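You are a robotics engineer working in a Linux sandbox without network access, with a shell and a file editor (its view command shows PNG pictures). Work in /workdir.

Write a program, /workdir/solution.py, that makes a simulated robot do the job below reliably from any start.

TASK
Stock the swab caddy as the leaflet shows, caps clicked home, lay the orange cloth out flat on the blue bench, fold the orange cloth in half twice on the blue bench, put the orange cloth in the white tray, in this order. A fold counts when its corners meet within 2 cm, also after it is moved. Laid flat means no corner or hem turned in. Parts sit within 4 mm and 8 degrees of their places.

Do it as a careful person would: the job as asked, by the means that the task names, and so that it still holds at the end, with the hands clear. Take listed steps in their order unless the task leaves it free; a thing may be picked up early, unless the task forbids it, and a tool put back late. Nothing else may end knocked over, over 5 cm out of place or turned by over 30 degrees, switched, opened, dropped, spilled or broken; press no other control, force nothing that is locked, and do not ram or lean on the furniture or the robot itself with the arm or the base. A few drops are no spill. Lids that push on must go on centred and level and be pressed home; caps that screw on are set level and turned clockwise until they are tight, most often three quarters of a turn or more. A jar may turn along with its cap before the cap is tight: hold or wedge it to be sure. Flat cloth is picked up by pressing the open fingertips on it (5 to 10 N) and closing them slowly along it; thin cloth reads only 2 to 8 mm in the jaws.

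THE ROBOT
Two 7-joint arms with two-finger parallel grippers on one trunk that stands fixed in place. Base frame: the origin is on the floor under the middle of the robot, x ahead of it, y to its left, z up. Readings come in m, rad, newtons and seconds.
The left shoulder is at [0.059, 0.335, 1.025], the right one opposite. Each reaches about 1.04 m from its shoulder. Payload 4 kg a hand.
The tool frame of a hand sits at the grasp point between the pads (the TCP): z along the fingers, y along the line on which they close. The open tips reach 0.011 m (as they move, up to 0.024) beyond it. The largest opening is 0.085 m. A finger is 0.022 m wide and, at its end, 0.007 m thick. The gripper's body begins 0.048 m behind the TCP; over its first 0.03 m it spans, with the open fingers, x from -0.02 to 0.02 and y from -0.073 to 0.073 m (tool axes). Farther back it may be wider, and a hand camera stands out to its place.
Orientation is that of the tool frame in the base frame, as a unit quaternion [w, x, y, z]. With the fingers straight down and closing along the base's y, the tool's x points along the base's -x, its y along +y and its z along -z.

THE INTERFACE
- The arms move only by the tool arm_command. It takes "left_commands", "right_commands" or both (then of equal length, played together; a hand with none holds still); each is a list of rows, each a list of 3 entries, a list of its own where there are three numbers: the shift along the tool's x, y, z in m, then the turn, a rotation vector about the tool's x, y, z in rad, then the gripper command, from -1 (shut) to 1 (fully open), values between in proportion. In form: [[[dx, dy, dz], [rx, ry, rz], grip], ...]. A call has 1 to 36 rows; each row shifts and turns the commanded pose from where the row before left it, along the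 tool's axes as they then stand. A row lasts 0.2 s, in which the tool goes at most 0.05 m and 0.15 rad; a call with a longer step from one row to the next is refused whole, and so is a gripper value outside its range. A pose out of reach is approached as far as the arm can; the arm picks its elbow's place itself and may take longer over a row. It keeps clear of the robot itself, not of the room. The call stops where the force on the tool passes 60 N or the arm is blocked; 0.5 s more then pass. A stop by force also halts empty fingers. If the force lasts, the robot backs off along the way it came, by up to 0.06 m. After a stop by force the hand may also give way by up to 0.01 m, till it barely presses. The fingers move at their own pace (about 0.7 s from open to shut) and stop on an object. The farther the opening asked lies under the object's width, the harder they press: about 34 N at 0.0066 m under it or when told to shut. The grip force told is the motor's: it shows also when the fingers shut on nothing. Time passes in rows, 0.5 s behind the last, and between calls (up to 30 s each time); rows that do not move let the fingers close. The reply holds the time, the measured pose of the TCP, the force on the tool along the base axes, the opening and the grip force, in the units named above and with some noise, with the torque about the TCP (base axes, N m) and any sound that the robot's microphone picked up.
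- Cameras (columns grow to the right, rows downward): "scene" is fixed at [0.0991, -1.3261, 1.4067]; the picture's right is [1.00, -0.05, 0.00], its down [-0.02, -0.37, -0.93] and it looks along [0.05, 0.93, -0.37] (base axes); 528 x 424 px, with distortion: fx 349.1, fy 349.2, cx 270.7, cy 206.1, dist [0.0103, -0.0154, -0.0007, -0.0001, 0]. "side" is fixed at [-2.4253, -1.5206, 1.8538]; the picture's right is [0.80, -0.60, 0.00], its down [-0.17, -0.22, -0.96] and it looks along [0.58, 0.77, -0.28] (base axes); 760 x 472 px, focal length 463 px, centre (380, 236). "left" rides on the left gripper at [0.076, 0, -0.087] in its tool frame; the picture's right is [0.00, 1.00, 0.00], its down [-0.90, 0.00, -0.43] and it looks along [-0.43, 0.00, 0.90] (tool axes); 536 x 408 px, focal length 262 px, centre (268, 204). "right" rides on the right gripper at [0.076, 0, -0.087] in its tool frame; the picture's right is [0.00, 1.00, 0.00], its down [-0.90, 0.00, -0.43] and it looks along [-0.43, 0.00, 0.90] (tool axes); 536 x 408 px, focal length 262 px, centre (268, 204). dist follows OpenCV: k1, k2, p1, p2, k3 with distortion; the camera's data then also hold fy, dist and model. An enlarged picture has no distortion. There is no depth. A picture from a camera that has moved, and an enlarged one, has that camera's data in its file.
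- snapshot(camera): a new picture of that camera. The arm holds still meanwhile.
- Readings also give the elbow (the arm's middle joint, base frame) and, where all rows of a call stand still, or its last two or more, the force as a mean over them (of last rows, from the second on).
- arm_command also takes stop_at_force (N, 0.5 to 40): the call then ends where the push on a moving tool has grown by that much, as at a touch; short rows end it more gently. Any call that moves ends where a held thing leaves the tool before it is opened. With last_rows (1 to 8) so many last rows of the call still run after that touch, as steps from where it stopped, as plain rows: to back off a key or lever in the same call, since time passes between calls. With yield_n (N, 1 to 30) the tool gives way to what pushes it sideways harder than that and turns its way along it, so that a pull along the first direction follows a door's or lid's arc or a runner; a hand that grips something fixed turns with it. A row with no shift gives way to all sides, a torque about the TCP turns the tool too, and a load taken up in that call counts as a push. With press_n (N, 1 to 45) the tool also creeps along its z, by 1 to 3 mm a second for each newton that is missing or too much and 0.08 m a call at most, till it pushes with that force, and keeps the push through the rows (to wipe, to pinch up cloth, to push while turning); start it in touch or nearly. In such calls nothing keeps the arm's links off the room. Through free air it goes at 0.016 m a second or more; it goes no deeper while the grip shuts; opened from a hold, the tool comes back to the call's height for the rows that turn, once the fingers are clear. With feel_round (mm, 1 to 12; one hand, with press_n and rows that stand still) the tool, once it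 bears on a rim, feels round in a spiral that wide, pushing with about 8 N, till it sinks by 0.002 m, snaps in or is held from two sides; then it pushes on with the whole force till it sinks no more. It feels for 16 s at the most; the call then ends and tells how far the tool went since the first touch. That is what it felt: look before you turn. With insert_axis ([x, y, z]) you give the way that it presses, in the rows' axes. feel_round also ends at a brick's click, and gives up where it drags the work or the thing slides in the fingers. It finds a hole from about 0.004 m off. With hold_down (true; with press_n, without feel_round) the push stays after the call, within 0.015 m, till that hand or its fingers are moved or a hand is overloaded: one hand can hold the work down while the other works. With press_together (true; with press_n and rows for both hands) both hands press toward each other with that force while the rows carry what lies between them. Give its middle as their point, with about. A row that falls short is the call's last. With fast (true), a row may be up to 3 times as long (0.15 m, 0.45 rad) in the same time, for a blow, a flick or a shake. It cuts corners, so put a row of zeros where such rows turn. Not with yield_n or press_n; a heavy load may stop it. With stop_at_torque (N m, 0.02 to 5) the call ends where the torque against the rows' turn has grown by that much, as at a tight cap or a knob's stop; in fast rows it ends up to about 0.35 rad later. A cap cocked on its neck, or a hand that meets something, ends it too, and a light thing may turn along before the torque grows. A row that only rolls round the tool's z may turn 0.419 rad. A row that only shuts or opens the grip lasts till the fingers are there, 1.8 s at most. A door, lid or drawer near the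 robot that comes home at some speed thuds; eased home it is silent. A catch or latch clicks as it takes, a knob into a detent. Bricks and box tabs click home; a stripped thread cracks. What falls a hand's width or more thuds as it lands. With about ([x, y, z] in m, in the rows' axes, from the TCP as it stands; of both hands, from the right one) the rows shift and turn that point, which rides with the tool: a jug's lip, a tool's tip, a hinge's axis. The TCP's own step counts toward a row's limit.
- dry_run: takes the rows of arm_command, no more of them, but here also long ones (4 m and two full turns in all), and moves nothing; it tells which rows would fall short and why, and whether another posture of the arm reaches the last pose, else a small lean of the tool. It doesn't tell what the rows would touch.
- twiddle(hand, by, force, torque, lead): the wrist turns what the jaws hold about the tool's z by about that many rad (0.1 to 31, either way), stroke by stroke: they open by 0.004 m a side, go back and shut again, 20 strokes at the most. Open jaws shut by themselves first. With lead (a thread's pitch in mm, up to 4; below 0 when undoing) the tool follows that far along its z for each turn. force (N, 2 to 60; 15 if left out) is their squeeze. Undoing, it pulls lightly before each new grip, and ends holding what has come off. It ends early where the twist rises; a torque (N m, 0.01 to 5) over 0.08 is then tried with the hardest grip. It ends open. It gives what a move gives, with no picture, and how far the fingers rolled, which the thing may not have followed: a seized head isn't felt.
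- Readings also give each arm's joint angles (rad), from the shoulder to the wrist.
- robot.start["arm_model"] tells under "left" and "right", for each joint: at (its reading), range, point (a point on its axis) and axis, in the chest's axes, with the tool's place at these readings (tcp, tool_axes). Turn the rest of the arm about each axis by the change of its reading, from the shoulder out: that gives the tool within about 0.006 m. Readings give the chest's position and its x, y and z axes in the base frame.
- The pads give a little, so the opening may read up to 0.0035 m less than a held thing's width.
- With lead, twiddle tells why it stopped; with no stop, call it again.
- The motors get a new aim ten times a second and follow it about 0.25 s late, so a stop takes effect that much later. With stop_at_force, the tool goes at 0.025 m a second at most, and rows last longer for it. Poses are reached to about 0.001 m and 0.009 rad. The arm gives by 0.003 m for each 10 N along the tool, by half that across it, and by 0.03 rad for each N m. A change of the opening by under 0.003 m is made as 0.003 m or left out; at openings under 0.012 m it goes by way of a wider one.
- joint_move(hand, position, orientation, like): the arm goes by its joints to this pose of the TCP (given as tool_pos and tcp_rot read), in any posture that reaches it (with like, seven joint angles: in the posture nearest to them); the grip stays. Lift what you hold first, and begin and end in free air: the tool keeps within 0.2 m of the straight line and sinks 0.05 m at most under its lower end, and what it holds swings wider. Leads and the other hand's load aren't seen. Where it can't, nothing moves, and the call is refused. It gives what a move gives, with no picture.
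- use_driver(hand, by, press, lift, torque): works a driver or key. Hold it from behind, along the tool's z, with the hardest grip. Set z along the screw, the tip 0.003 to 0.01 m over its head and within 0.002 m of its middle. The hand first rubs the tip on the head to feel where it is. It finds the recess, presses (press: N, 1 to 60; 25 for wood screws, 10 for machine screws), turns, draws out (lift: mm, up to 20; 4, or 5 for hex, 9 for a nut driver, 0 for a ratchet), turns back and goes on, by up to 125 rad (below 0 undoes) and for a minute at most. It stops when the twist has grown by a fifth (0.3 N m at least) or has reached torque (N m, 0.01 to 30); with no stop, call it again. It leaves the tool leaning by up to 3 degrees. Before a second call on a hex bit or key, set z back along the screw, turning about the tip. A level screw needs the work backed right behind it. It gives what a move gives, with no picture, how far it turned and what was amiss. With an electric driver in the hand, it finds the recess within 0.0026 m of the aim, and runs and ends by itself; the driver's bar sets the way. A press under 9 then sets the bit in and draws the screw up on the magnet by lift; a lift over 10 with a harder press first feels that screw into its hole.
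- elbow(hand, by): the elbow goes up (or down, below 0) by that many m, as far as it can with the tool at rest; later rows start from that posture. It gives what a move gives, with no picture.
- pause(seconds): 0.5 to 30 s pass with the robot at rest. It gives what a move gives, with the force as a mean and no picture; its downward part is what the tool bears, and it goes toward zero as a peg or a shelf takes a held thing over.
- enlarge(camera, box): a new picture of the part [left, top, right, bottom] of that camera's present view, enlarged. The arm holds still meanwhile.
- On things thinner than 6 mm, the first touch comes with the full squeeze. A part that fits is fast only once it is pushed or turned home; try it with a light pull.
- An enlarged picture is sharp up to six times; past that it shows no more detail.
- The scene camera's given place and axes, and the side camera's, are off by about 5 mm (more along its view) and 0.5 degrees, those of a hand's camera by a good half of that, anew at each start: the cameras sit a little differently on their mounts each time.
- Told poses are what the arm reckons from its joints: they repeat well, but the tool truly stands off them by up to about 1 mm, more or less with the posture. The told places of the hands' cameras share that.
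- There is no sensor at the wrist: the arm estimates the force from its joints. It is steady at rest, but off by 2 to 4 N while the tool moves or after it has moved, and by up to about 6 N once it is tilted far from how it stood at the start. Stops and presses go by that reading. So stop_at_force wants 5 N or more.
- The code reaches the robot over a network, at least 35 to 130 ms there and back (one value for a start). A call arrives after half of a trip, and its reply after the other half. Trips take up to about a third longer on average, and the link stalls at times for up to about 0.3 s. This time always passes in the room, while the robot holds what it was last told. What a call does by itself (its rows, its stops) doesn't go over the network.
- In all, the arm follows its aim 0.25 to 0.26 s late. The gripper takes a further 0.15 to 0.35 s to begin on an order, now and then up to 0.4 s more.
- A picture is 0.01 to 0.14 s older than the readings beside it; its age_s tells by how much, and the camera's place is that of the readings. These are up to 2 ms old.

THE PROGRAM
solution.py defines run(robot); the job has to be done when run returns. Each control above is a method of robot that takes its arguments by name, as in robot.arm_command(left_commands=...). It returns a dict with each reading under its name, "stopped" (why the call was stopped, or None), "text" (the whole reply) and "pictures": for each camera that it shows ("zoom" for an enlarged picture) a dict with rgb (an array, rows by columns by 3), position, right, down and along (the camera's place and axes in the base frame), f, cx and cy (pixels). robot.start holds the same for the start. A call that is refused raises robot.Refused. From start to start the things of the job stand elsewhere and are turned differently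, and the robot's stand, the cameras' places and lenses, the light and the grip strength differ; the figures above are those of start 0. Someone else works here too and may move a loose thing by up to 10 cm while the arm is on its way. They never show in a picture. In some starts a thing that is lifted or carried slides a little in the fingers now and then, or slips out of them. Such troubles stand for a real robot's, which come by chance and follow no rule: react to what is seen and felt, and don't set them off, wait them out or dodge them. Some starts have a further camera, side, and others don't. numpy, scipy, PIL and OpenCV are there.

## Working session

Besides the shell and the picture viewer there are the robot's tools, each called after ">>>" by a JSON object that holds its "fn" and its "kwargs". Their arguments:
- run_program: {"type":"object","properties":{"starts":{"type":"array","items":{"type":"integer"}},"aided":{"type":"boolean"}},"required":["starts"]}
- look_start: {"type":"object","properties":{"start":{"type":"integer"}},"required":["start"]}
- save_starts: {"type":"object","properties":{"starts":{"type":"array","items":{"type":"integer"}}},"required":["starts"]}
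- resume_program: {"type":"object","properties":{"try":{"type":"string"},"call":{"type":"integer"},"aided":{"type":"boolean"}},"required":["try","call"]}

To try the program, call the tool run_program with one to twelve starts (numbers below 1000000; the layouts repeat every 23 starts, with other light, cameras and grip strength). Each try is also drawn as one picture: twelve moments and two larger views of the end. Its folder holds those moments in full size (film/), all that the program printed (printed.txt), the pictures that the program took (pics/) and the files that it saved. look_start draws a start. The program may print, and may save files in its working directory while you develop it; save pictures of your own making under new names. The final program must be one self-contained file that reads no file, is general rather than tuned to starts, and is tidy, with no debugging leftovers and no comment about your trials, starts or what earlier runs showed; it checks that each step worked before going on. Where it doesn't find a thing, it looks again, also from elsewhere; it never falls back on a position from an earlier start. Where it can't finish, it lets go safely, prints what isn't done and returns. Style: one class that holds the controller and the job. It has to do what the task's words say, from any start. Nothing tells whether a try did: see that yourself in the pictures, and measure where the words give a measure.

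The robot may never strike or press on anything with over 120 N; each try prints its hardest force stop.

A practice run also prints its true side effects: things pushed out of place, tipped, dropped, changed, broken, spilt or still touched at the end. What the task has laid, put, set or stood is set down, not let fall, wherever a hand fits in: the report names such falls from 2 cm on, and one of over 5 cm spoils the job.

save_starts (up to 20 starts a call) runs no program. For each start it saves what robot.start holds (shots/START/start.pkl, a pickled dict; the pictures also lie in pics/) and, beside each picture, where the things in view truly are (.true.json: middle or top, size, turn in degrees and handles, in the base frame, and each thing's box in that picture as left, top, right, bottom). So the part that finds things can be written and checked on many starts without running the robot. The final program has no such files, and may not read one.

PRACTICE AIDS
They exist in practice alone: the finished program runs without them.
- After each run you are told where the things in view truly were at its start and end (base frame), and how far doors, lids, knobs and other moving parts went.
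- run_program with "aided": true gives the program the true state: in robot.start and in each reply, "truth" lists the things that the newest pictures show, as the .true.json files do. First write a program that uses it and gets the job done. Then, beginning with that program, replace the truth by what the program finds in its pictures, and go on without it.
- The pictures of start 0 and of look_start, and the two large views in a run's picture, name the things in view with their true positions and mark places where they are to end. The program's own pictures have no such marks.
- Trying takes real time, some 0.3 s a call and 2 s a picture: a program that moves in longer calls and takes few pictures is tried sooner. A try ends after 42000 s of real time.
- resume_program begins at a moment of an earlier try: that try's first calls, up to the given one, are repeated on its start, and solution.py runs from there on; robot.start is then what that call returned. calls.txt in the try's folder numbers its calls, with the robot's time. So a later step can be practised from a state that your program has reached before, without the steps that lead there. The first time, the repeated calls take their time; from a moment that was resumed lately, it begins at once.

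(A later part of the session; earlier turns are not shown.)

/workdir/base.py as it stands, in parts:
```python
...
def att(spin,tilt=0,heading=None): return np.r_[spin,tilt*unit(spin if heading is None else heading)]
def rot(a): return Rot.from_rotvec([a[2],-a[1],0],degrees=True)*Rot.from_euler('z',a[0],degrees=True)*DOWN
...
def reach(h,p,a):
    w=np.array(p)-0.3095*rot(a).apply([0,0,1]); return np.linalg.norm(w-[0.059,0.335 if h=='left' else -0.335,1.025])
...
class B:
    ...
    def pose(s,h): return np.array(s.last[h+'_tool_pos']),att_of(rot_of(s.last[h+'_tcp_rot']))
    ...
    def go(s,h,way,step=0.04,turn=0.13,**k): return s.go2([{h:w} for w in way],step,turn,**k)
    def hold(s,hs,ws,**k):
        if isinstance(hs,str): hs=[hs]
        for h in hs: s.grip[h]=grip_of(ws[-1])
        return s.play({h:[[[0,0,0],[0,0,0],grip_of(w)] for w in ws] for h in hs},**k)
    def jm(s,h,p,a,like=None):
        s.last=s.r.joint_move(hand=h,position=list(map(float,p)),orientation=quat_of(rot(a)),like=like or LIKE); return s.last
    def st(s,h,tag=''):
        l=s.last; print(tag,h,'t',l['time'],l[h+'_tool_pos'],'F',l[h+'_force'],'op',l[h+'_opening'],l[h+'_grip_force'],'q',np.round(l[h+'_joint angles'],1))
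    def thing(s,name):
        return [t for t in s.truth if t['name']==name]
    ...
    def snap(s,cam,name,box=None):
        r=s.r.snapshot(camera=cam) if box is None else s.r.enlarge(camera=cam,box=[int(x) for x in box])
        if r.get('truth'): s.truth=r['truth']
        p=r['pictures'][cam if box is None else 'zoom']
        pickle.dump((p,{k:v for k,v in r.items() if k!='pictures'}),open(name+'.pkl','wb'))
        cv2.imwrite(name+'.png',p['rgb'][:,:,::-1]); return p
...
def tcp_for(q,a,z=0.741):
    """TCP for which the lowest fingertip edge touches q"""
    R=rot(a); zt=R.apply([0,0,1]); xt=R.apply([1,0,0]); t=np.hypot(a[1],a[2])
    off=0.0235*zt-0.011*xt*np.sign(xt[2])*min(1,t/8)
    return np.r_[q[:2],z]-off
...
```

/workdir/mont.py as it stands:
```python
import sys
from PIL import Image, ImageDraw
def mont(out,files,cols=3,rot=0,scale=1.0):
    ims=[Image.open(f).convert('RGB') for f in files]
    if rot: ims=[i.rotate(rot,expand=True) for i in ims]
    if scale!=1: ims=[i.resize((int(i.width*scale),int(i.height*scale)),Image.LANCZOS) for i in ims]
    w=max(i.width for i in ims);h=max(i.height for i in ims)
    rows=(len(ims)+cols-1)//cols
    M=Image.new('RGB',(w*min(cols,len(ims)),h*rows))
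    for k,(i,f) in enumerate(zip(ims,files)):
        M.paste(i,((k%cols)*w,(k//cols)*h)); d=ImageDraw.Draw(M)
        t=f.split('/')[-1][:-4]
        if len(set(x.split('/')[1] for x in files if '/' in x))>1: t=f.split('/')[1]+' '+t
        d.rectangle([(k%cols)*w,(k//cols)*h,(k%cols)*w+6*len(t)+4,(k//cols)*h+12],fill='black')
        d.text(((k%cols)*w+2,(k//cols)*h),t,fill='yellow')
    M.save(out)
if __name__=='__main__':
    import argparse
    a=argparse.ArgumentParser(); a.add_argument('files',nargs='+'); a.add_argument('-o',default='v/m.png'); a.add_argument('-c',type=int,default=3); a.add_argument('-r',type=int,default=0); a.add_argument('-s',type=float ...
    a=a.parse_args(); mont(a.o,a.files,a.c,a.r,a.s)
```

View /workdir/v/m.png

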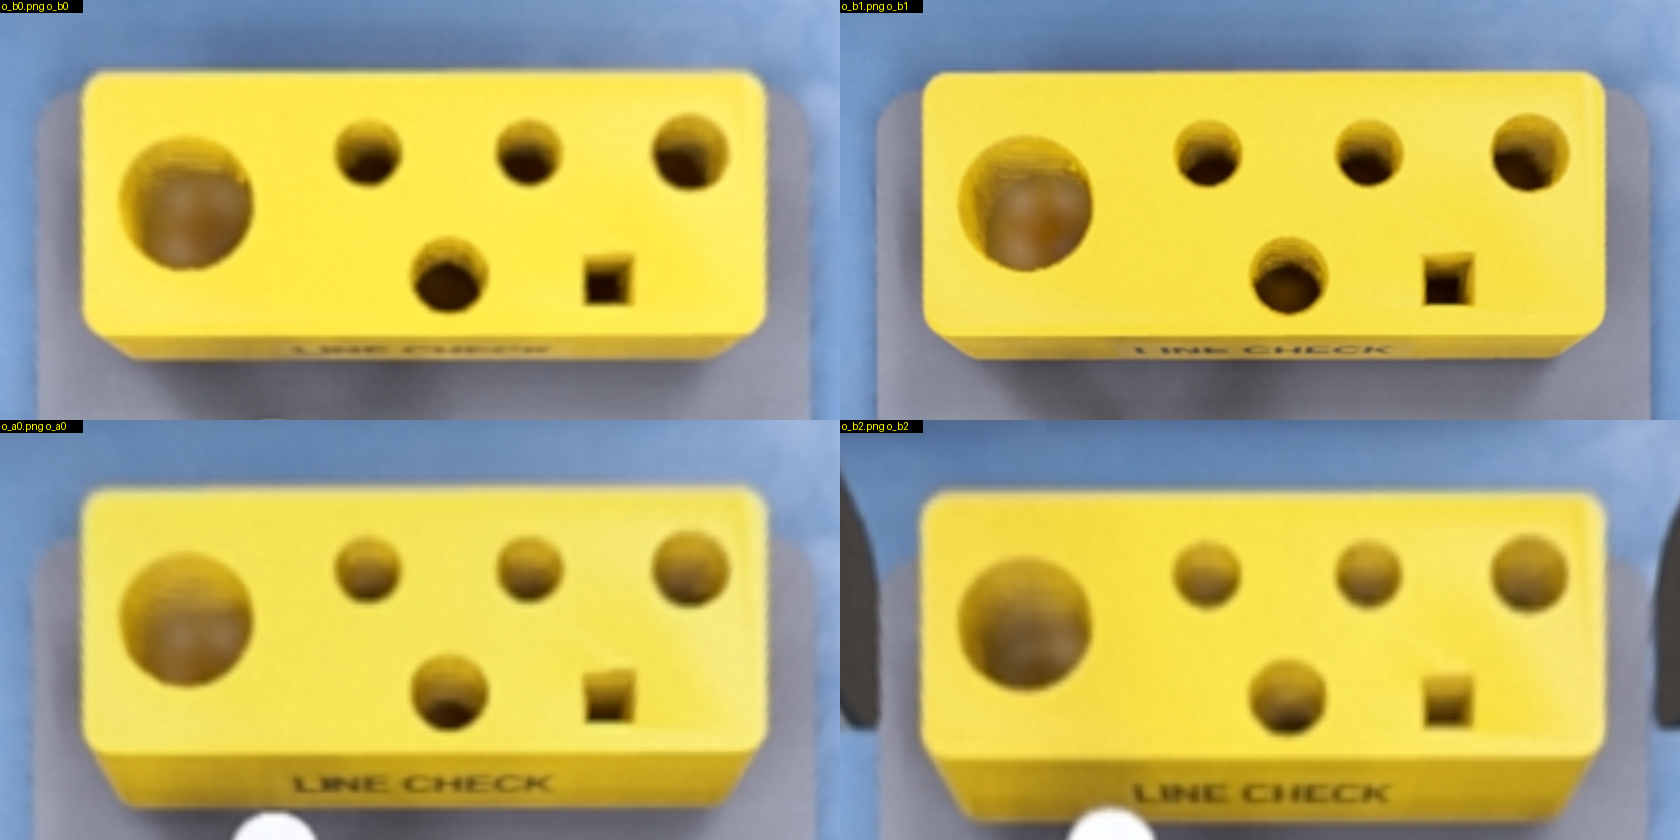

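```bash
cd /workdir && cat > cad.py <<'E'
HOLES={'spray':(0,0.068),'tube0':(0.014,0.016),'tube1':(0.014,-0.030),'torch':(0.014,-0.076),'vial':(-0.021,-0.007),'brush':(-0.022,-0.053)}
def tip_of(w):
    s=(w/2-0.0057)/0.0575; return 0.0575*np.sqrt(1-s*s)-0.033
def hand_points(w):
    h=w/2; t=tip_of(w)
    prof=np.array([(0.011,h+0.0075,t),(0.011,h+0.0075,t-0.018),(0.011,h+0.014,t-0.022),(0.0135,h+0.016,t-0.037),(0.0135,h+0.031,t-0.048),(0.02,0.069,-0.068),(0.02,0.069,-0.09)])
    P=[]
    for a,b in zip(prof[:-1],prof[1:]):
        for f in np.linspace(0,1,4):
            x,y,z=a+(b-a)*f
            inner=h if z>t-0.045 else 0
            P+=[(sx*x,sy*yy,z) for sx in (-1,0,1) for sy in (-1,1) for yy in (y,(y+inner)/2,inner)]
    for z in np.arange(-0.07,-0.32,-0.025):
        r=0.04 if z>-0.14 else 0.05
        P+=[(r*np.cos(a),r*np.sin(a),z) for a in np.linspace(0,2*np.pi,12,endpoint=False)]
    P+=[(0.076+x,y,-0.095+z) for x in (-0.02,0,0.02) for y in (-0.045,-0.022,0,0.022,0.045) for z in (-0.015,0.018)]
    return np.array(P)
def clearance(p,a,w,obst,floor=0.748):
    Q=rot(a).apply(hand_points(w))+p; c=Q[:,2].min()-floor+0.008
    for x,y,r,top in obst:
        c=min(c,np.maximum(np.hypot(Q[:,0]-x,Q[:,1]-y)-r,Q[:,2]-top).min())
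    return c
def tcp_at(G,a,w,inset=0.012): return np.array(G)-rot(a).apply([0,0,tip_of(w)-inset])
def best_spin(G,lean,w,obst,rise):
    best=None
    for spin in range(-90,91,10):
        a=att(spin,lean); p=tcp_at(G,a,w)
        if max(reach('left',p,a),reach('left',p+[0,0,rise],a))>0.71: continue
        c=clearance(p,a,w,obst); v=min(c,0.012)*1000-abs(spin)/30
        if best is None or v>best[0]: best=(v,spin,c)
    return best
def plan(G0,G1,w,obst,w1=None):
    best=None
    for lean in (20,25,30,35,40):
        a=best_spin(G0,lean,w,obst,0.12); b=best_spin(G1,lean,w1 or w,obst,0.11)
        if a and b:
            v=a[0]+b[0]-lean/10
            if best is None or v>best[0]: best=(v,lean,a[1],b[1],a[2],b[2])
    print('plan',np.round(best,3)); return att(best[2],best[1]),att(best[3],best[1])
E
cat > e9.py <<'E'
def run(robot):
    b=B(robot); h='left'
    b.jm(h,[0.55,0.28,1.0],att(0,10))
    b.go(h,[([0.66,0.29,1.0],att(0,20),0.085)]); b.snap(h,'over')
    def show(tag,names):
        for t in b.truth:
            if t['name'] in names: print('  ',tag,t['name'],t['centre'],'tilt',t['tilt'],t['foot_top_z'])
    C=b.thing('swab caddy')[0]; cc=np.array(C['centre'][:2])
    H={k:cc+v for k,v in HOLES.items()}
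    steps=[('swab tube','tube0',0.017,0.063,0.752),('swab tube','tube1',0.017,0.063,0.752),('test swab','tube0',0.018,0.069,0.772),('test swab','tube1',0.018,0.069,0.772),
           ('alcohol spray','spray',0.036,0.062,0.752),('spray cap','spray',0.027,0.02,0.828),('inspection torch','torch',0.027,0.074,0.752),('test strip vial','vial',0.023,0.051,0.752)]
    posts=[(*t['centre'][:2],0.008,0.798) for t in b.thing('test swab')]+[(*t['centre'][:2],0.013,0.77) for t in b.thing('swab tube')]+[(cc[0],cc[1]+y,0.04,0.782) for y in (-0.07,-0.035,0,0.035,0.07)]
    world=list(b.truth)
    for i,(name,hole,d,g,seat) in enumerate(steps):
        b.go(h,[([0.66,0.29,1.0],att(0,20),0.085)]); b.snap(h,'s%d_over'%i); world=b.truth
        c=[t for t in world if t['name']==name and np.linalg.norm(np.array(t['centre'][:2])-H[hole])>0.06]
        c=max(c,key=lambda t:t['centre'][1]); print('STEP',i,name,c['centre'],c['tilt'])
        obst=[p for p in posts if np.hypot(p[0]-c['centre'][0],p[1]-c['centre'][1])>0.01]+[(*t['centre'][:2],t['size'][0]/2,t['foot_top_z'][1]) for t in world if t is not c and 'size' in t and t['size'][0]<0.05 and np.linalg.norm(np.array(t['centre'][:2])-H[hole])>0.01]
        G0=np.r_[c['centre'][:2],0.748+g]; G1=np.r_[H[hole],seat+g]; w=d+0.012
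        a0,a1=plan(G0,G1,w,obst)
        p0=tcp_at(G0,a0,d); p1=tcp_at(G1,a1,d)
        b.go(h,[(np.r_[p0[:2],0.93],a0,w),(np.r_[p0[:2],0.885],a0,w)]); b.snap(h,'s%d_pre'%i); show('pre',[name])
        b.go(h,[(p0,a0,w)],stop_at_force=None) if False else b.go(h,[(p0,a0,w)])
        b.hold(h,[0]); b.st(h,'grasp')
        zc=0.865+g
        b.go(h,[(np.r_[p0[:2],zc],a0)]); b.snap(h,'s%d_hand'%i); b.st(h,'lifted'); show('hand',[name])
        rim=0.782 if seat<0.76 else (0.827 if 'swab' in name else 0.854)
        ph=p1+[0,0,rim-seat+0.008]
        b.go(h,[(np.r_[p1[:2],zc+0.005],a1),(ph,a1)]); b.go(h,[(ph,a1)]); b.snap(h,'s%d_hole'%i); b.st(h,'above'); print('   want',ph); show('hole',[name])
        b.go(h,[(p1-[0,0,0.015],a1)],step=0.005,stop_at_force=6); b.st(h,'down'); print('   seat',p1)
        ax=rot(a1).inv().apply([0,0,-1]).tolist()
        if seat>0.76:
            b.hold(h,[0]*3,press_n=35,feel_round=4,insert_axis=ax); b.st(h,'pressed')
        b.hold(h,[d+0.010]); b.snap(h,'s%d_done'%i); show('done',[name,'swab caddy'])
        p=b.pose(h)[0]; b.go(h,[(np.r_[p[:2],0.93],a1)])
    b.go(h,[([0.66,0.29,1.0],att(0,20),0.085)]); b.snap(h,'end')
E
cat base.py cad.py e9.py > solution.py
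```

```text
(no output)
```

>>> {"fn": "run_program", "kwargs": {"starts": [0], "aided": true}}

```text
start 0: the program ran to its end; ended at 204 s after 128 calls; force stops 0; side effects: cad torch on the floor; picture: runs/016_start0/film.png
truly, at the start (base frame, m): alcohol spray middle [0.685, 0.375, 0.799], turned -90.0 degrees; swab tube middle [0.6, 0.375, 0.785], turned -90.0 degrees; swab tube middle [0.6, 0.325, 0.785], turned -90.0 degrees; inspection torch middle [0.685, 0.25, 0.79], turned -90.0 degrees; die brush middle [0.689, 0.19, 0.754], turned -90.0 degrees; test strip vial middle [0.733, 0.33, 0.776], turned -90.0 degrees; spray cap middle [0.685, 0.312, 0.762], turned -90.0 degrees; test swab middle [0.599, 0.258, 0.786], turned -90.0 degrees; test swab middle [0.602, 0.204, 0.786], turned -90.0 degrees; orange cloth middle [0.745, -0.081, 0.76], its own corners [[0.823, -0.037, 0.741], [0.801, -0.12, 0.741], [0.777, -0.109, 0.786], [0.709, 0.019, 0.741]], 24% lying open; blue bench top [0.81, 0.05, 0.74], turned -90.0 degrees; white tray top [0.756, -0.316, 0.744], turned -116.0 degrees; caddy board middle [0.71, 0.29, 0.769], turned -90.0 degrees; swab caddy middle [0.81, 0.29, 0.765], turned -90.0 degrees
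truly, at the end (base frame, m): alcohol spray middle [0.811, 0.357, 0.805], turned -105.0 degrees; swab tube middle [0.824, 0.305, 0.791], turned -85.0 degrees; swab tube middle [0.824, 0.259, 0.791], turned -56.0 degrees; inspection torch middle [0.203, 0.353, 0.012], turned -112.0 degrees; die brush middle [0.689, 0.19, 0.754], turned -90.0 degrees; test strip vial middle [0.79, 0.282, 0.782], turned -88.0 degrees; spray cap middle [0.811, 0.357, 0.848], turned -61.0 degrees; test swab middle [0.824, 0.306, 0.812], turned -89.0 degrees; test swab middle [0.824, 0.259, 0.812], turned -90.0 degrees; orange cloth middle [0.745, -0.081, 0.76], its own corners [[0.823, -0.037, 0.741], [0.801, -0.12, 0.741], [0.777, -0.109, 0.786], [0.709, 0.019, 0.741]], 24% lying open; blue bench top [0.81, 0.05, 0.74], turned -90.0 degrees; white tray top [0.756, -0.316, 0.744], turned -116.0 degrees; caddy board middle [0.71, 0.29, 0.769], turned -90.0 degrees; swab caddy middle [0.811, 0.289, 0.765], turned -90.0 degrees; caddy leaflet middle [1.007, 0.407, 0.873], turned -89.0 degrees
truly, parts that move: pink mailer left inner wall turns from 90 (shut) to 0 (open) degrees: 0 at the start, 0 to 0 on the way, 0 at the end; pink mailer left outer wall turns from 90 (shut) to 0 (open) degrees: -0 at the start, -0 to -0 on the way, -0 at the end
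tool went since the first touch: [0.001, 0.0004, 0.0002]
pressed left t 160.3 [0.8061, 0.3582, 0.8639] F [-1.0, -0.2, 8.7] op 0.0268 34.0 q [-0.2  0.9 -0.2  1.1  0.3  0.7 -0.1]
   done spray cap [0.811, 0.357, 0.848] tilt 0 [0.833, 0.862]
   done swab caddy [0.811, 0.289, 0.765] tilt 0 [0.748, 0.782]
STEP 6 inspection torch [0.685, 0.25, 0.79] 0
plan [15.766 40.     0.    50.     0.043  0.009]
   pre inspection torch [0.685, 0.25, 0.79] tilt 0 [0.748, 0.833]
grasp left t 171.7 [0.6769, 0.2499, 0.8313] F [1.4, 1.1, 1.1] op 0.0268 34.0 q [ 0.5  0.7  0.4  1.9  0.4 -0.2 -0.7]
lifted left t 173.7 [0.6777, 0.2496, 0.9378] F [0.6, 0.5, -1.4] op 0.0268 33.8 q [ 0.3  0.5  0.1  1.8  0.5  0.1 -0.7]
   hand inspection torch [0.686, 0.249, 0.897] tilt 1 [0.854, 0.94]
   | heard: thud, thud
   | stopped in row 4 (left hand): the held thing left the tool; the commanded pose is now the measured one
   | heard: thud, thud
above left t 176.8 [0.8189, 0.2084, 0.8738] F [-0.8, 1.0, -0.1] op 0.0 27.2 q [ 0.5  1.2  0.4  0.7  0.3  1.1 -1.4]
   want [0.8191 0.2081 0.8732]
   hole inspection torch [0.203, 0.353, 0.012] tilt 87 [-0.004, 0.028]
down left t 180.6 [0.8193, 0.2093, 0.8212] F [0.1, 1.5, 0.8] op 0.0 27.7 q [ 0.5  1.2  0.4  0.7  0.3  1.  -1.4]
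   seat [0.8191 0.2081 0.8352]
   done inspection torch [0.203, 0.353, 0.012] tilt 87 [-0.004, 0.028]
   done swab caddy [0.811, 0.289, 0.765] tilt 0 [0.748, 0.782]
STEP 7 test strip vial [0.733, 0.33, 0.776] 0
plan [15.961 20.     0.     0.     0.023  0.006]
   pre test strip vial [0.733, 0.33, 0.776] tilt 0 [0.748, 0.804]
grasp left t 192.6 [0.7278, 0.3307, 0.8102] F [0.7, 1.0, -0.7] op 0.0227 34.2 q [-0.   0.9 -0.1  1.4  0.1  0.5 -0.1]
lifted left t 193.8 [0.7285, 0.3303, 0.9159] F [0.9, 1.7, 0.4] op 0.0227 34.3 q [-0.   0.7 -0.1  1.3  0.1  0.8 -0.1]
   hand test strip vial [0.734, 0.33, 0.882] tilt 1 [0.854, 0.91]
above left t 196.5 [0.7845, 0.2833, 0.8528] F [-0.5, 0.2, 0.5] op 0.0227 33.3 q [ 0.1  0.9 -0.   1.1  0.1  0.8 -0.1]
   want [0.7848 0.283  0.8525]
   hole test strip vial [0.79, 0.283, 0.819] tilt 1 [0.791, 0.847]
   | stopped in row 10 (left hand): the force on the tool changed by as much as was asked; the commanded pose now lies on the row's lin
down left t 199.3 [0.7852, 0.2832, 0.816] F [-0.1, 0.6, 1.5] op 0.0227 34.1 q [ 0.1  1.  -0.   1.1  0.1  0.7 -0.1]
   seat [0.7848 0.283  0.8145]
   done test strip vial [0.79, 0.282, 0.782] tilt 0 [0.754, 0.81]
   done swab caddy [0.811, 0.289, 0.765] tilt 0 [0.748, 0.782]
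```

```bash
cd /workdir && cut -c1-190 runs/016_start0/printed.txt | head -110
```

```text
STEP 0 swab tube [0.6, 0.375, 0.785] 0
plan [22.    20.     0.     0.     0.012  0.018]
   pre swab tube [0.6, 0.375, 0.785] tilt 0 [0.748, 0.823]
   pre swab tube [0.6, 0.325, 0.785] tilt 0 [0.748, 0.823]
grasp left t 16.1 [0.5956, 0.374, 0.8231] F [0.3, 0.9, 0.7] op 0.0168 33.9 q [-0.3  0.6 -0.3  1.9  0.5  0.3 -0.3]
lifted left t 17.4 [0.5959, 0.3749, 0.9282] F [0.2, 0.7, 0.3] op 0.0168 33.3 q [-0.4  0.5 -0.5  1.7  0.3  0.6 -0.2]
   hand swab tube [0.6, 0.375, 0.891] tilt 1 [0.853, 0.928]
   hand swab tube [0.6, 0.325, 0.785] tilt 0 [0.748, 0.823]
above left t 20.9 [0.8202, 0.305, 0.8646] F [0.1, 0.8, -0.7] op 0.0168 34.1 q [-0.1  1.  -0.4  0.9  0.4  0.9 -0.2]
   want [0.8197 0.306  0.8647]
   hole swab tube [0.824, 0.306, 0.827] tilt 1 [0.789, 0.864]
   hole swab tube [0.6, 0.325, 0.785] tilt 0 [0.748, 0.823]
   | stopped in row 10 (left hand): the force on the tool changed by as much as was asked; the commanded pose now lies on the row's lin
down left t 23.8 [0.8197, 0.306, 0.8293] F [0.4, 0.6, 2.0] op 0.0168 33.6 q [-0.1  1.1 -0.3  0.9  0.4  0.9 -0.2]
   seat [0.8197 0.306  0.8267]
   done swab tube [0.824, 0.306, 0.791] tilt 0 [0.754, 0.829]
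   done swab tube [0.6, 0.325, 0.785] tilt 0 [0.748, 0.823]
   done swab caddy [0.81, 0.29, 0.765] tilt 0 [0.748, 0.782]
STEP 1 swab tube [0.6, 0.325, 0.785] 0
plan [19.532 25.     0.    30.     0.019  0.011]
   pre swab tube [0.824, 0.306, 0.791] tilt 0 [0.754, 0.829]
   pre swab tube [0.6, 0.325, 0.785] tilt 0 [0.748, 0.823]
grasp left t 32.9 [0.5949, 0.325, 0.8224] F [0.3, 0.5, 0.7] op 0.0168 33.8 q [-0.1  0.6 -0.1  2.   0.5  0.1 -0.5]
lifted left t 34.2 [0.5951, 0.3253, 0.929] F [1.2, 1.2, -0.8] op 0.0168 33.8 q [-0.3  0.4 -0.4  1.9  0.4  0.5 -0.3]
   hand swab tube [0.824, 0.306, 0.791] tilt 0 [0.754, 0.829]
   hand swab tube [0.6, 0.325, 0.892] tilt 1 [0.854, 0.93]
above left t 37.6 [0.8199, 0.2562, 0.8643] F [-0.6, 1.7, -0.4] op 0.0168 33.5 q [ 0.2  1.  -0.1  0.8  0.4  1.  -0.9]
   want [0.8194 0.2574 0.8643]
   hole swab tube [0.824, 0.306, 0.791] tilt 0 [0.754, 0.829]
   hole swab tube [0.824, 0.259, 0.827] tilt 0 [0.79, 0.865]
   | stopped in row 10 (left hand): the force on the tool changed by as much as was asked; the commanded pose now lies on the row's lin
down left t 40.3 [0.8194, 0.2576, 0.8283] F [-1.0, 1.3, 2.2] op 0.0168 34.0 q [ 0.2  1.1 -0.1  0.9  0.4  0.9 -1. ]
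   seat [0.8194 0.2574 0.8263]
   done swab tube [0.824, 0.306, 0.791] tilt 0 [0.754, 0.829]
   done swab tube [0.824, 0.26, 0.791] tilt 0 [0.754, 0.829]
   done swab caddy [0.81, 0.29, 0.765] tilt 0 [0.748, 0.782]
STEP 2 test swab [0.599, 0.258, 0.786] 4
plan [22.    20.     0.     0.     0.015  0.015]
   pre test swab [0.599, 0.258, 0.786] tilt 4 [0.747, 0.825]
   pre test swab [0.602, 0.204, 0.786] tilt 4 [0.747, 0.825]
grasp left t 49.2 [0.5948, 0.2581, 0.8285] F [-1.0, 0.2, 1.6] op 0.0179 33.6 q [ 0.   0.6 -0.2  1.9  0.5  0.4 -0.6]
lifted left t 50.6 [0.594, 0.2581, 0.9351] F [0.0, 0.4, -0.7] op 0.0179 33.7 q [-0.1  0.5 -0.3  1.7  0.4  0.6 -0.5]
   hand test swab [0.599, 0.259, 0.893] tilt 2 [0.854, 0.931]
   hand test swab [0.602, 0.204, 0.786] tilt 4 [0.747, 0.825]
above left t 53.8 [0.8193, 0.3062, 0.9149] F [0.2, 0.8, 0.2] op 0.0179 33.8 q [-0.1  1.  -0.3  0.8  0.3  1.1 -0.2]
   want [0.8198 0.306  0.9157]
   hole test swab [0.824, 0.307, 0.873] tilt 1 [0.834, 0.911]
   hole test swab [0.602, 0.204, 0.786] tilt 4 [0.747, 0.825]
   | stopped in row 14 (left hand): the force on the tool changed by as much as was asked; the commanded pose now lies on the row's lin
down left t 57.4 [0.82, 0.3062, 0.8544] F [0.9, 1.1, 1.9] op 0.0179 33.9 q [-0.1  1.  -0.3  0.9  0.4  0.9 -0.2]
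   seat [0.8198 0.306  0.8527]
   | the left tool went since the first touch: [-0.0008, 0.0008, -0.0003]
pressed left t 74.9 [0.8198, 0.3064, 0.8538] F [0.7, -0.1, 7.3] op 0.0179 33.5 q [-0.1  1.  -0.3  0.9  0.3  0.9 -0.2]
   done test swab [0.824, 0.306, 0.812] tilt 0 [0.774, 0.85]
   done test swab [0.602, 0.204, 0.786] tilt 4 [0.747, 0.825]
   done swab caddy [0.81, 0.289, 0.765] tilt 0 [0.748, 0.782]
STEP 3 test swab [0.602, 0.204, 0.786] 4
plan [18.12  20.     0.     0.     0.023  0.008]
   pre test swab [0.824, 0.306, 0.812] tilt 0 [0.774, 0.85]
   pre test swab [0.602, 0.204, 0.786] tilt 4 [0.747, 0.825]
grasp left t 84.2 [0.5982, 0.2034, 0.8296] F [0.3, 1.7, 0.0] op 0.0179 34.3 q [ 0.2  0.6 -0.1  1.8  0.5  0.4 -0.7]
lifted left t 85.5 [0.5976, 0.204, 0.934] F [0.1, 1.1, -0.1] op 0.0179 33.8 q [ 0.1  0.5 -0.3  1.7  0.4  0.7 -0.6]
   hand test swab [0.824, 0.306, 0.812] tilt 0 [0.774, 0.85]
   hand test swab [0.602, 0.204, 0.891] tilt 4 [0.852, 0.929]
above left t 88.7 [0.8196, 0.2601, 0.9158] F [-0.3, 0.8, 0.9] op 0.0179 33.7 q [ 0.   1.  -0.3  0.8  0.3  1.1 -0.2]
   want [0.8198 0.26   0.9157]
   hole test swab [0.824, 0.306, 0.812] tilt 0 [0.774, 0.85]
   hole test swab [0.823, 0.26, 0.872] tilt 4 [0.833, 0.911]
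   | stopped in row 15 (left hand): the force on the tool changed by as much as was asked; the commanded pose now lies on the row's lin
down left t 92.5 [0.8201, 0.2592, 0.8556] F [0.0, 0.6, 1.7] op 0.0179 33.9 q [ 0.   1.  -0.3  0.9  0.3  0.9 -0.3]
   seat [0.8198 0.26   0.8527]
   | the left tool went since the first touch: [-0.0009, 0.0003, -0.0003]
pressed left t 110.0 [0.8205, 0.2598, 0.855] F [0.9, 0.7, 8.6] op 0.0179 34.0 q [ 0.   1.  -0.2  0.9  0.3  0.9 -0.3]
   done test swab [0.824, 0.306, 0.812] tilt 0 [0.774, 0.85]
   done test swab [0.824, 0.259, 0.812] tilt 0 [0.774, 0.85]
   done swab caddy [0.81, 0.289, 0.765] tilt 0 [0.748, 0.782]
STEP 4 alcohol spray [0.685, 0.375, 0.799] 0
plan [ 21.079  20.      0.    -20.      0.019   0.012]
   pre alcohol spray [0.685, 0.375, 0.799] tilt 0 [0.748, 0.85]
grasp left t 119.3 [0.6811, 0.3747, 0.821] F [0.2, 0.4, -0.3] op 0.036 33.8 q [-0.2  0.8 -0.2  1.6  0.3  0.5 -0.2]
lifted left t 120.5 [0.6809, 0.3754, 0.9272] F [0.7, 0.4, -0.7] op 0.036 34.2 q [-0.3  0.6 -0.3  1.5  0.2  0.7 -0.1]
   hand alcohol spray [0.685, 0.375, 0.905] tilt 0 [0.854, 0.956]
above left t 123.6 [0.8066, 0.3596, 0.8618] F [-0.1, 0.9, 0.1] op 0.036 34.7 q [-0.3  1.  -0.4  0.9  0.3  0.9  0.3]
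   want [0.8064 0.3593 0.8625]
   hole alcohol spray [0.81, 0.358, 0.84] tilt 0 [0.789, 0.891]
   | stopped in row 10 (left hand): the force on the tool changed by as much as was asked; the commanded pose now lies on the row's lin
down left t 126.4 [0.8069, 0.3592, 0.8271] F [0.6, 0.0, 0.4] op 0.036 33.5 q [-0.3  1.1 -0.4  0.9  0.3  0.9  0.3]
   seat [0.8064 0.3593 0.8245]
   done alcohol spray [0.811, 0.358, 0.805] tilt 0 [0.754, 0.856]
   done swab caddy [0.81, 0.289, 0.765] tilt 0 [0.748, 0.782]
STEP 5 spray cap [0.685, 0.312, 0.762] 0
plan [ 20.444  25.    -20.      0.      0.012   0.012]
   pre spray cap [0.685, 0.312, 0.762] tilt 0 [0.748, 0.777]
grasp left t 135.8 [0.6799, 0.3142, 0.7785] F [0.9, 0.0, 0.0] op 0.0268 33.8 q [-0.3  0.9 -0.3  1.7  0.3  0.3  0.1]
lifted left t 137.2 [0.68, 0.3137, 0.8851] F [1.4, 0.9, 0.4] op 0.0268 33.8 q [-0.3  0.7 -0.5  1.6  0.3  0.5  0.2]
   hand spray cap [0.686, 0.312, 0.869] tilt 1 [0.855, 0.884]
above left t 140.7 [0.8048, 0.3582, 0.8928] F [0.8, -0.3, 0.4] op 0.0268 33.6 q [-0.2  0.9 -0.2  1.1  0.2  0.8 -0.1]
   want [0.8049 0.358  0.8928]
   hole spray cap [0.811, 0.358, 0.877] tilt 1 [0.862, 0.892]
   | stopped in row 8 (left hand): the force on the tool changed by as much as was asked; the commanded pose now lies on the row's line
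down left t 143.1 [0.8051, 0.3578, 0.8639] F [1.3, 0.8, 2.8] op 0.0268 33.5 q [-0.2  0.9 -0.2  1.1  0.3  0.7 -0.1]
   seat [0.8049 0.358  0.8588]
   | the left tool went since the first touch: [0.001, 0.0004, 0.0002]
pressed left t 160.3 [0.8061, 0.3582, 0.8639] F [-1.0, -0.2, 8.7] op 0.0268 34.0 q [-0.2  0.9 -0.2  1.1  0.3  0.7 -0.1]
   done spray cap [0.811, 0.357, 0.848] tilt 0 [0.833, 0.862]
   done swab caddy [0.811, 0.289, 0.765] tilt 0 [0.748, 0.782]
STEP 6 inspection torch [0.685, 0.25, 0.79] 0
plan [15.766 40.     0.    50.     0.043  0.009]
   pre inspection torch [0.685, 0.25, 0.79] tilt 0 [0.748, 0.833]
grasp left t 171.7 [0.6769, 0.2499, 0.8313] F [1.4, 1.1, 1.1] op 0.0268 34.0 q [ 0.5  0.7  0.4  1.9  0.4 -0.2 -0.7]
```

```bash
cd /workdir/runs/016_start0 && python3 ../../mont.py -o ../../v/m.png -c 4 -s 0.8 s0_over.png s0_pre.png s0_hand.png s0_hole.png s2_pre.png s2_hand.png s2_hole.png s2_done.png s4_pre.png s4_hole.png s5_pre.png s5_hole.png s6_pre.png s6_hand.png s7_hole.png end.png
```

```text
(no output)
```

View /workdir/v/m.png

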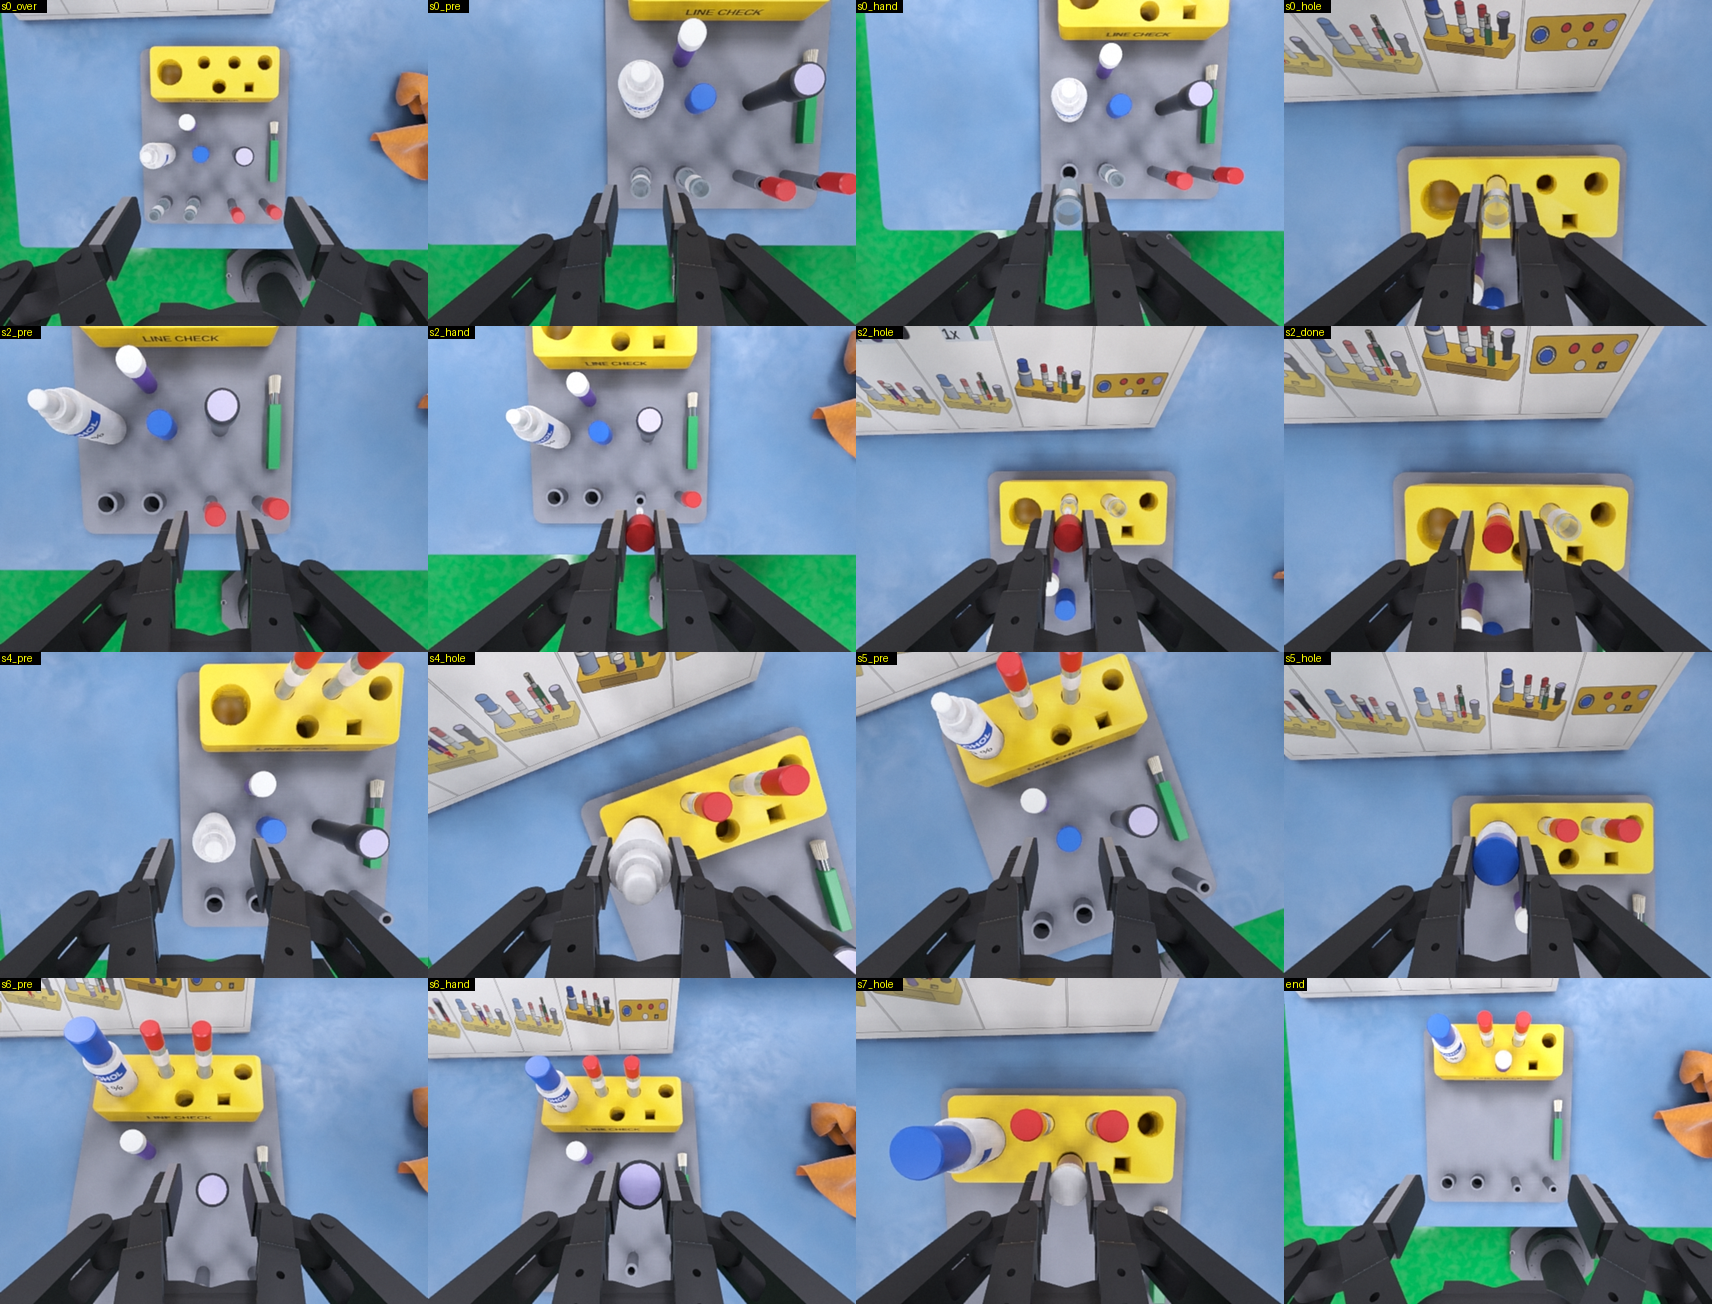

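```bash
cd /workdir && sed -n 95,118p runs/016_start0/calls.txt | cut -c1-330; ls runs/016_start0/film; grep -n heard runs/016_start0/printed.txt
```

```text
95 162.7 s snapshot
96 163.8 s arm_command
97 166.2 s arm_command
98 166.3 s snapshot
99 169.1 s arm_command
100 169.3 s snapshot
101 170.3 s arm_command
102 171.7 s arm_command
103 173.7 s arm_command
104 173.9 s snapshot
105 175.2 s arm_command
106 176.8 s arm_command
107 177.0 s snapshot
108 180.6 s arm_command
109 182.0 s arm_command
110 182.2 s snapshot
111 184.3 s arm_command
112 187.3 s arm_command
113 187.4 s snapshot
114 189.9 s arm_command
115 190.1 s snapshot
116 191.3 s arm_command
117 192.6 s arm_command
118 193.8 s arm_command
00_0s.png
01_15s.png
02_25s.png
03_37s.png
04_49s.png
05_75s.png
06_110s.png
07_124s.png
08_140s.png
09_169s.png
10_191s.png
11_204s.png
113:   | heard: thud, thud
115:   | heard: thud, thud
```

View /workdir/runs/016_start0/film.png

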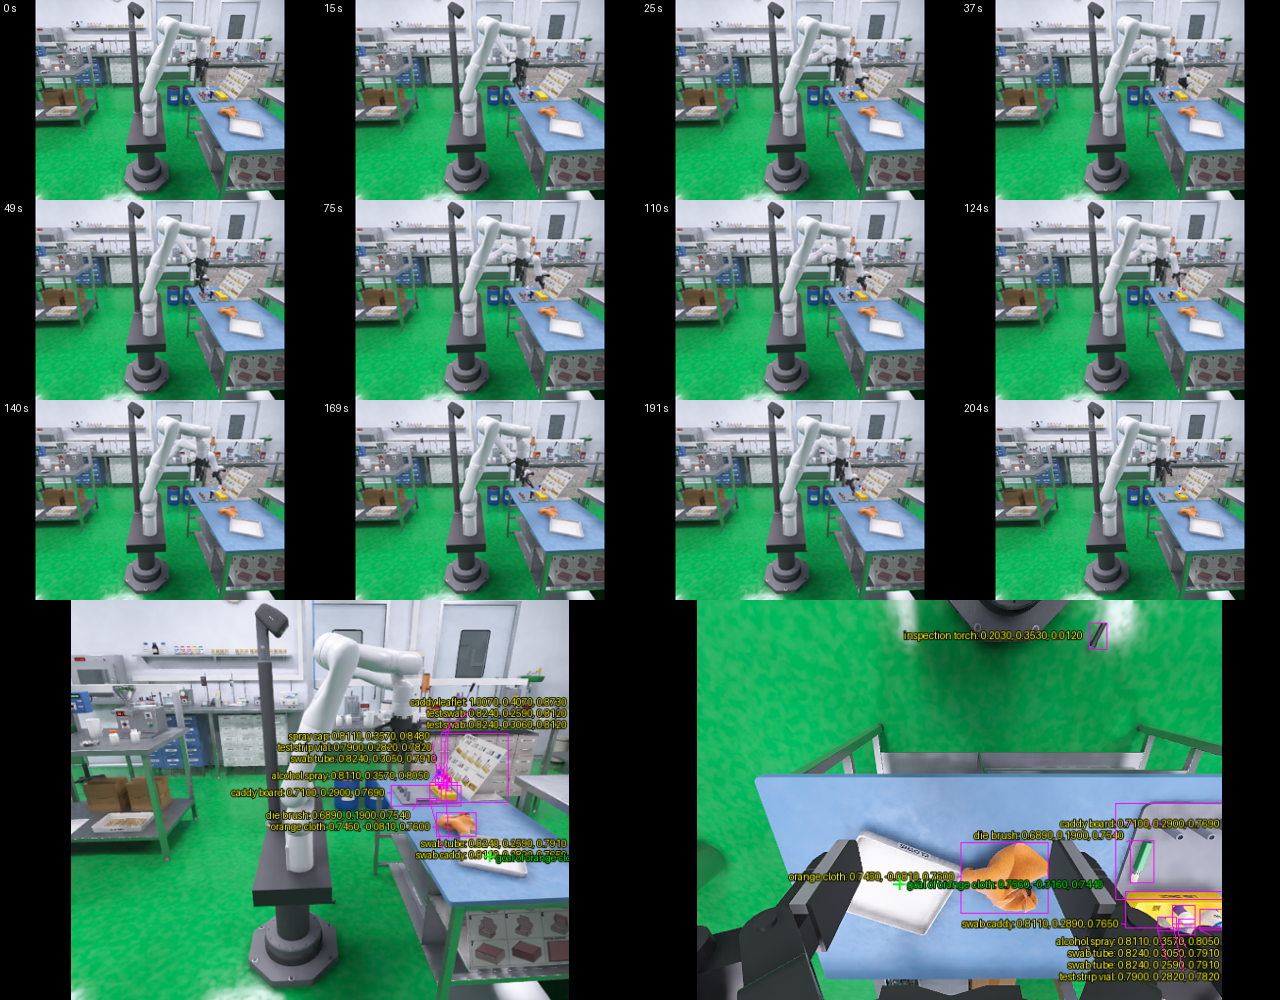

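```bash
cd /workdir && cat > e10.py <<'E'
def run(robot):
    b=B(robot); h='left'; b.grip[h]=-1
    def show(tag,names):
        for t in b.truth:
            if t['name'] in names: print('  ',tag,t['name'],t['centre'],'tilt',t['tilt'],t['foot_top_z'])
    p0,a0=b.pose(h); a1=att(50,40); p1=np.array([0.8191,0.2081,0.944])
    for i in range(1,9):
        b.go(h,[(p0+(p1-p0)*i/8,a0+(a1-a0)*i/8)],step=0.01,turn=0.05); b.st(h,'c%d'%i)
        if i%2==0 or b.last['stopped']: b.snap(h,'c%d'%i); show('',['inspection torch'])
        if b.last['stopped']: break
    b.go(h,[([0.8191,0.2081,0.875],a1)]); b.go(h,[([0.8191,0.2081,0.82],a1)],step=0.005,stop_at_force=6); b.st(h,'down')
    b.hold(h,[0.036]); b.go(h,[([0.8191,0.2081,0.93],a1)])
    for (x,y,z) in [(0.824,0.2595,0.85),(0.824,0.3055,0.85),(0.811,0.357,0.862)]:
        a=att(0,20); p=tcp_for([x,y],a,z)
        b.go(h,[(p+[0,0,0.04],a,0),(p+[0,0,0.005],a,0)]); b.go(h,[(p+[0,0,-0.01],a,0)],step=0.005,stop_at_force=6); b.st(h,'touch')
        b.hold(h,[0]*3,press_n=45,insert_axis=rot(a).inv().apply([0,0,-1]).tolist()); b.st(h,'press'); print(b.last.keys())
        b.go(h,[(p+[0,0,0.04],a,0)]); b.snap(h,'p%d'%(y*1000)); show('',['test swab','spray cap','inspection torch','swab caddy'])
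E
cat base.py cad.py e10.py > solution.py
```

```text
(no output)
```

>>> {"fn": "resume_program", "kwargs": {"try": "016_start0", "call": 104, "aided": true}}

```text
start 0: the program ran to its end; ended at 203 s after 21 calls; force stops 0; side effects: cad torch on the floor; picture: runs/017_start0/film.png
truly, at the start (base frame, m): alcohol spray middle [0.685, 0.375, 0.799], turned -90.0 degrees; swab tube middle [0.6, 0.375, 0.785], turned -90.0 degrees; swab tube middle [0.6, 0.325, 0.785], turned -90.0 degrees; inspection torch middle [0.685, 0.25, 0.79], turned -90.0 degrees; die brush middle [0.689, 0.19, 0.754], turned -90.0 degrees; test strip vial middle [0.733, 0.33, 0.776], turned -90.0 degrees; spray cap middle [0.685, 0.312, 0.762], turned -90.0 degrees; test swab middle [0.599, 0.258, 0.786], turned -90.0 degrees; test swab middle [0.602, 0.204, 0.786], turned -90.0 degrees; orange cloth middle [0.745, -0.081, 0.76], its own corners [[0.823, -0.037, 0.741], [0.801, -0.12, 0.741], [0.777, -0.109, 0.786], [0.709, 0.019, 0.741]], 24% lying open; blue bench top [0.81, 0.05, 0.74], turned -90.0 degrees; white tray top [0.756, -0.316, 0.744], turned -116.0 degrees; caddy board middle [0.71, 0.29, 0.769], turned -90.0 degrees; swab caddy middle [0.81, 0.29, 0.765], turned -90.0 degrees
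truly, at the end (base frame, m): alcohol spray middle [0.811, 0.357, 0.805], turned -105.0 degrees; swab tube middle [0.824, 0.305, 0.791], turned -85.0 degrees; swab tube middle [0.824, 0.259, 0.791], turned -56.0 degrees; inspection torch middle [0.538, 0.274, 0.012], turned -83.0 degrees; die brush middle [0.689, 0.19, 0.754], turned -90.0 degrees; test strip vial middle [0.733, 0.33, 0.776], turned -90.0 degrees; spray cap middle [0.811, 0.357, 0.847], turned -61.0 degrees; test swab middle [0.825, 0.305, 0.812], turned -89.0 degrees; test swab middle [0.824, 0.259, 0.812], turned -90.0 degrees; orange cloth middle [0.745, -0.081, 0.76], its own corners [[0.823, -0.037, 0.741], [0.801, -0.12, 0.741], [0.777, -0.109, 0.786], [0.709, 0.019, 0.741]], 24% lying open; white tray top [0.756, -0.316, 0.744], turned -116.0 degrees; swab caddy middle [0.811, 0.289, 0.765], turned -90.0 degrees; caddy board middle [0.71, 0.29, 0.769], turned -90.0 degrees; caddy leaflet middle [1.007, 0.407, 0.873], turned -89.0 degrees; pink mailer left inner wall middle [0.785, 0.324, 0.501], turned to 0.0 degrees (shut 90.0, open 0.0); pink mailer left outer wall middle [0.785, 0.26, 0.501], turned to -0.0 degrees (shut 90.0, open 0.0)
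truly, parts that move: pink mailer left inner wall turns from 90 (shut) to 0 (open) degrees: 0 at the start, 0 to 0 on the way, 0 at the end; pink mailer left outer wall turns from 90 (shut) to 0 (open) degrees: -0 at the start, -0 to -0 on the way, -0 at the end
1]
    spray cap [0.811, 0.357, 0.848] tilt 0 [0.833, 0.862]
    test swab [0.824, 0.306, 0.812] tilt 0 [0.774, 0.85]
    test swab [0.824, 0.259, 0.812] tilt 0 [0.774, 0.85]
    swab caddy [0.811, 0.289, 0.765] tilt 0 [0.748, 0.782]
   | stopped in row 4 (left hand): the force on the tool changed by as much as was asked; the commanded pose now lies on the row's line
touch left t 194.9 [0.8272, 0.3059, 0.8764] F [0.6, 1.5, 1.4] op 0.0 23.8 q [ 0.   1.  -0.   0.8  0.1  1.  -0.1]
press left t 196.2 [0.8306, 0.3059, 0.8751] F [-1.3, 1.3, 15.7] op 0.0 23.7 q [ 0.   1.  -0.   0.8  0.1  0.9 -0.1]
dict_keys(['stopped', 'text', 'time', 'left_tool_pos', 'left_tcp_rot', 'left_force', 'left_mean force', 'left_ft_torque', 'left_opening', 'left_grip_force', 'left_joint angles', 'left_elbow', 'right_tool_pos', 'right_tcp_rot', 'right_force', 'right_mean force', 'right_ft_torque', 'right_opening', 'right_grip_force', 'right_joint angles', 'right_elbow', "left joints allow a turn about the tool's z of", 'chest position', 'chest axes', 'truth', 'pictures'])
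    inspection torch [0.538, 0.274, 0.012] tilt 87 [-0.007, 0.031]
    spray cap [0.811, 0.357, 0.848] tilt 0 [0.833, 0.862]
    test swab [0.825, 0.305, 0.812] tilt 0 [0.774, 0.85]
    test swab [0.824, 0.259, 0.812] tilt 0 [0.774, 0.85]
    swab caddy [0.811, 0.289, 0.765] tilt 0 [0.748, 0.782]
   | stopped in row 4 (left hand): the force on the tool changed by as much as was asked; the commanded pose now lies on the row's line
touch left t 200.9 [0.8144, 0.357, 0.8885] F [0.4, 1.1, 1.5] op 0.0 24.3 q [-0.1  1.  -0.1  0.9  0.   0.9  0. ]
   | heard: snap
press left t 202.2 [0.816, 0.3565, 0.8869] F [-2.2, 2.0, 16.6] op 0.0 23.1 q [-0.1  1.  -0.1  0.9  0.   0.9  0. ]
dict_keys(['stopped', 'text', 'time', 'left_tool_pos', 'left_tcp_rot', 'left_force', 'left_mean force', 'left_ft_torque', 'left_opening', 'left_grip_force', 'left_joint angles', 'left_elbow', 'right_tool_pos', 'right_tcp_rot', 'right_force', 'right_mean force', 'right_ft_torque', 'right_opening', 'right_grip_force', 'right_joint angles', 'right_elbow', "left joints allow a turn about the tool's z of", 'chest position', 'chest axes', 'heard', 'truth', 'pictures'])
    inspection torch [0.538, 0.274, 0.012] tilt 87 [-0.007, 0.031]
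    spray cap [0.811, 0.357, 0.847] tilt 0 [0.832, 0.861]
    test swab [0.825, 0.305, 0.812] tilt 0 [0.774, 0.85]
    test swab [0.824, 0.259, 0.812] tilt 0 [0.774, 0.85]
    swab caddy [0.811, 0.289, 0.765] tilt 0 [0.748, 0.782]
```

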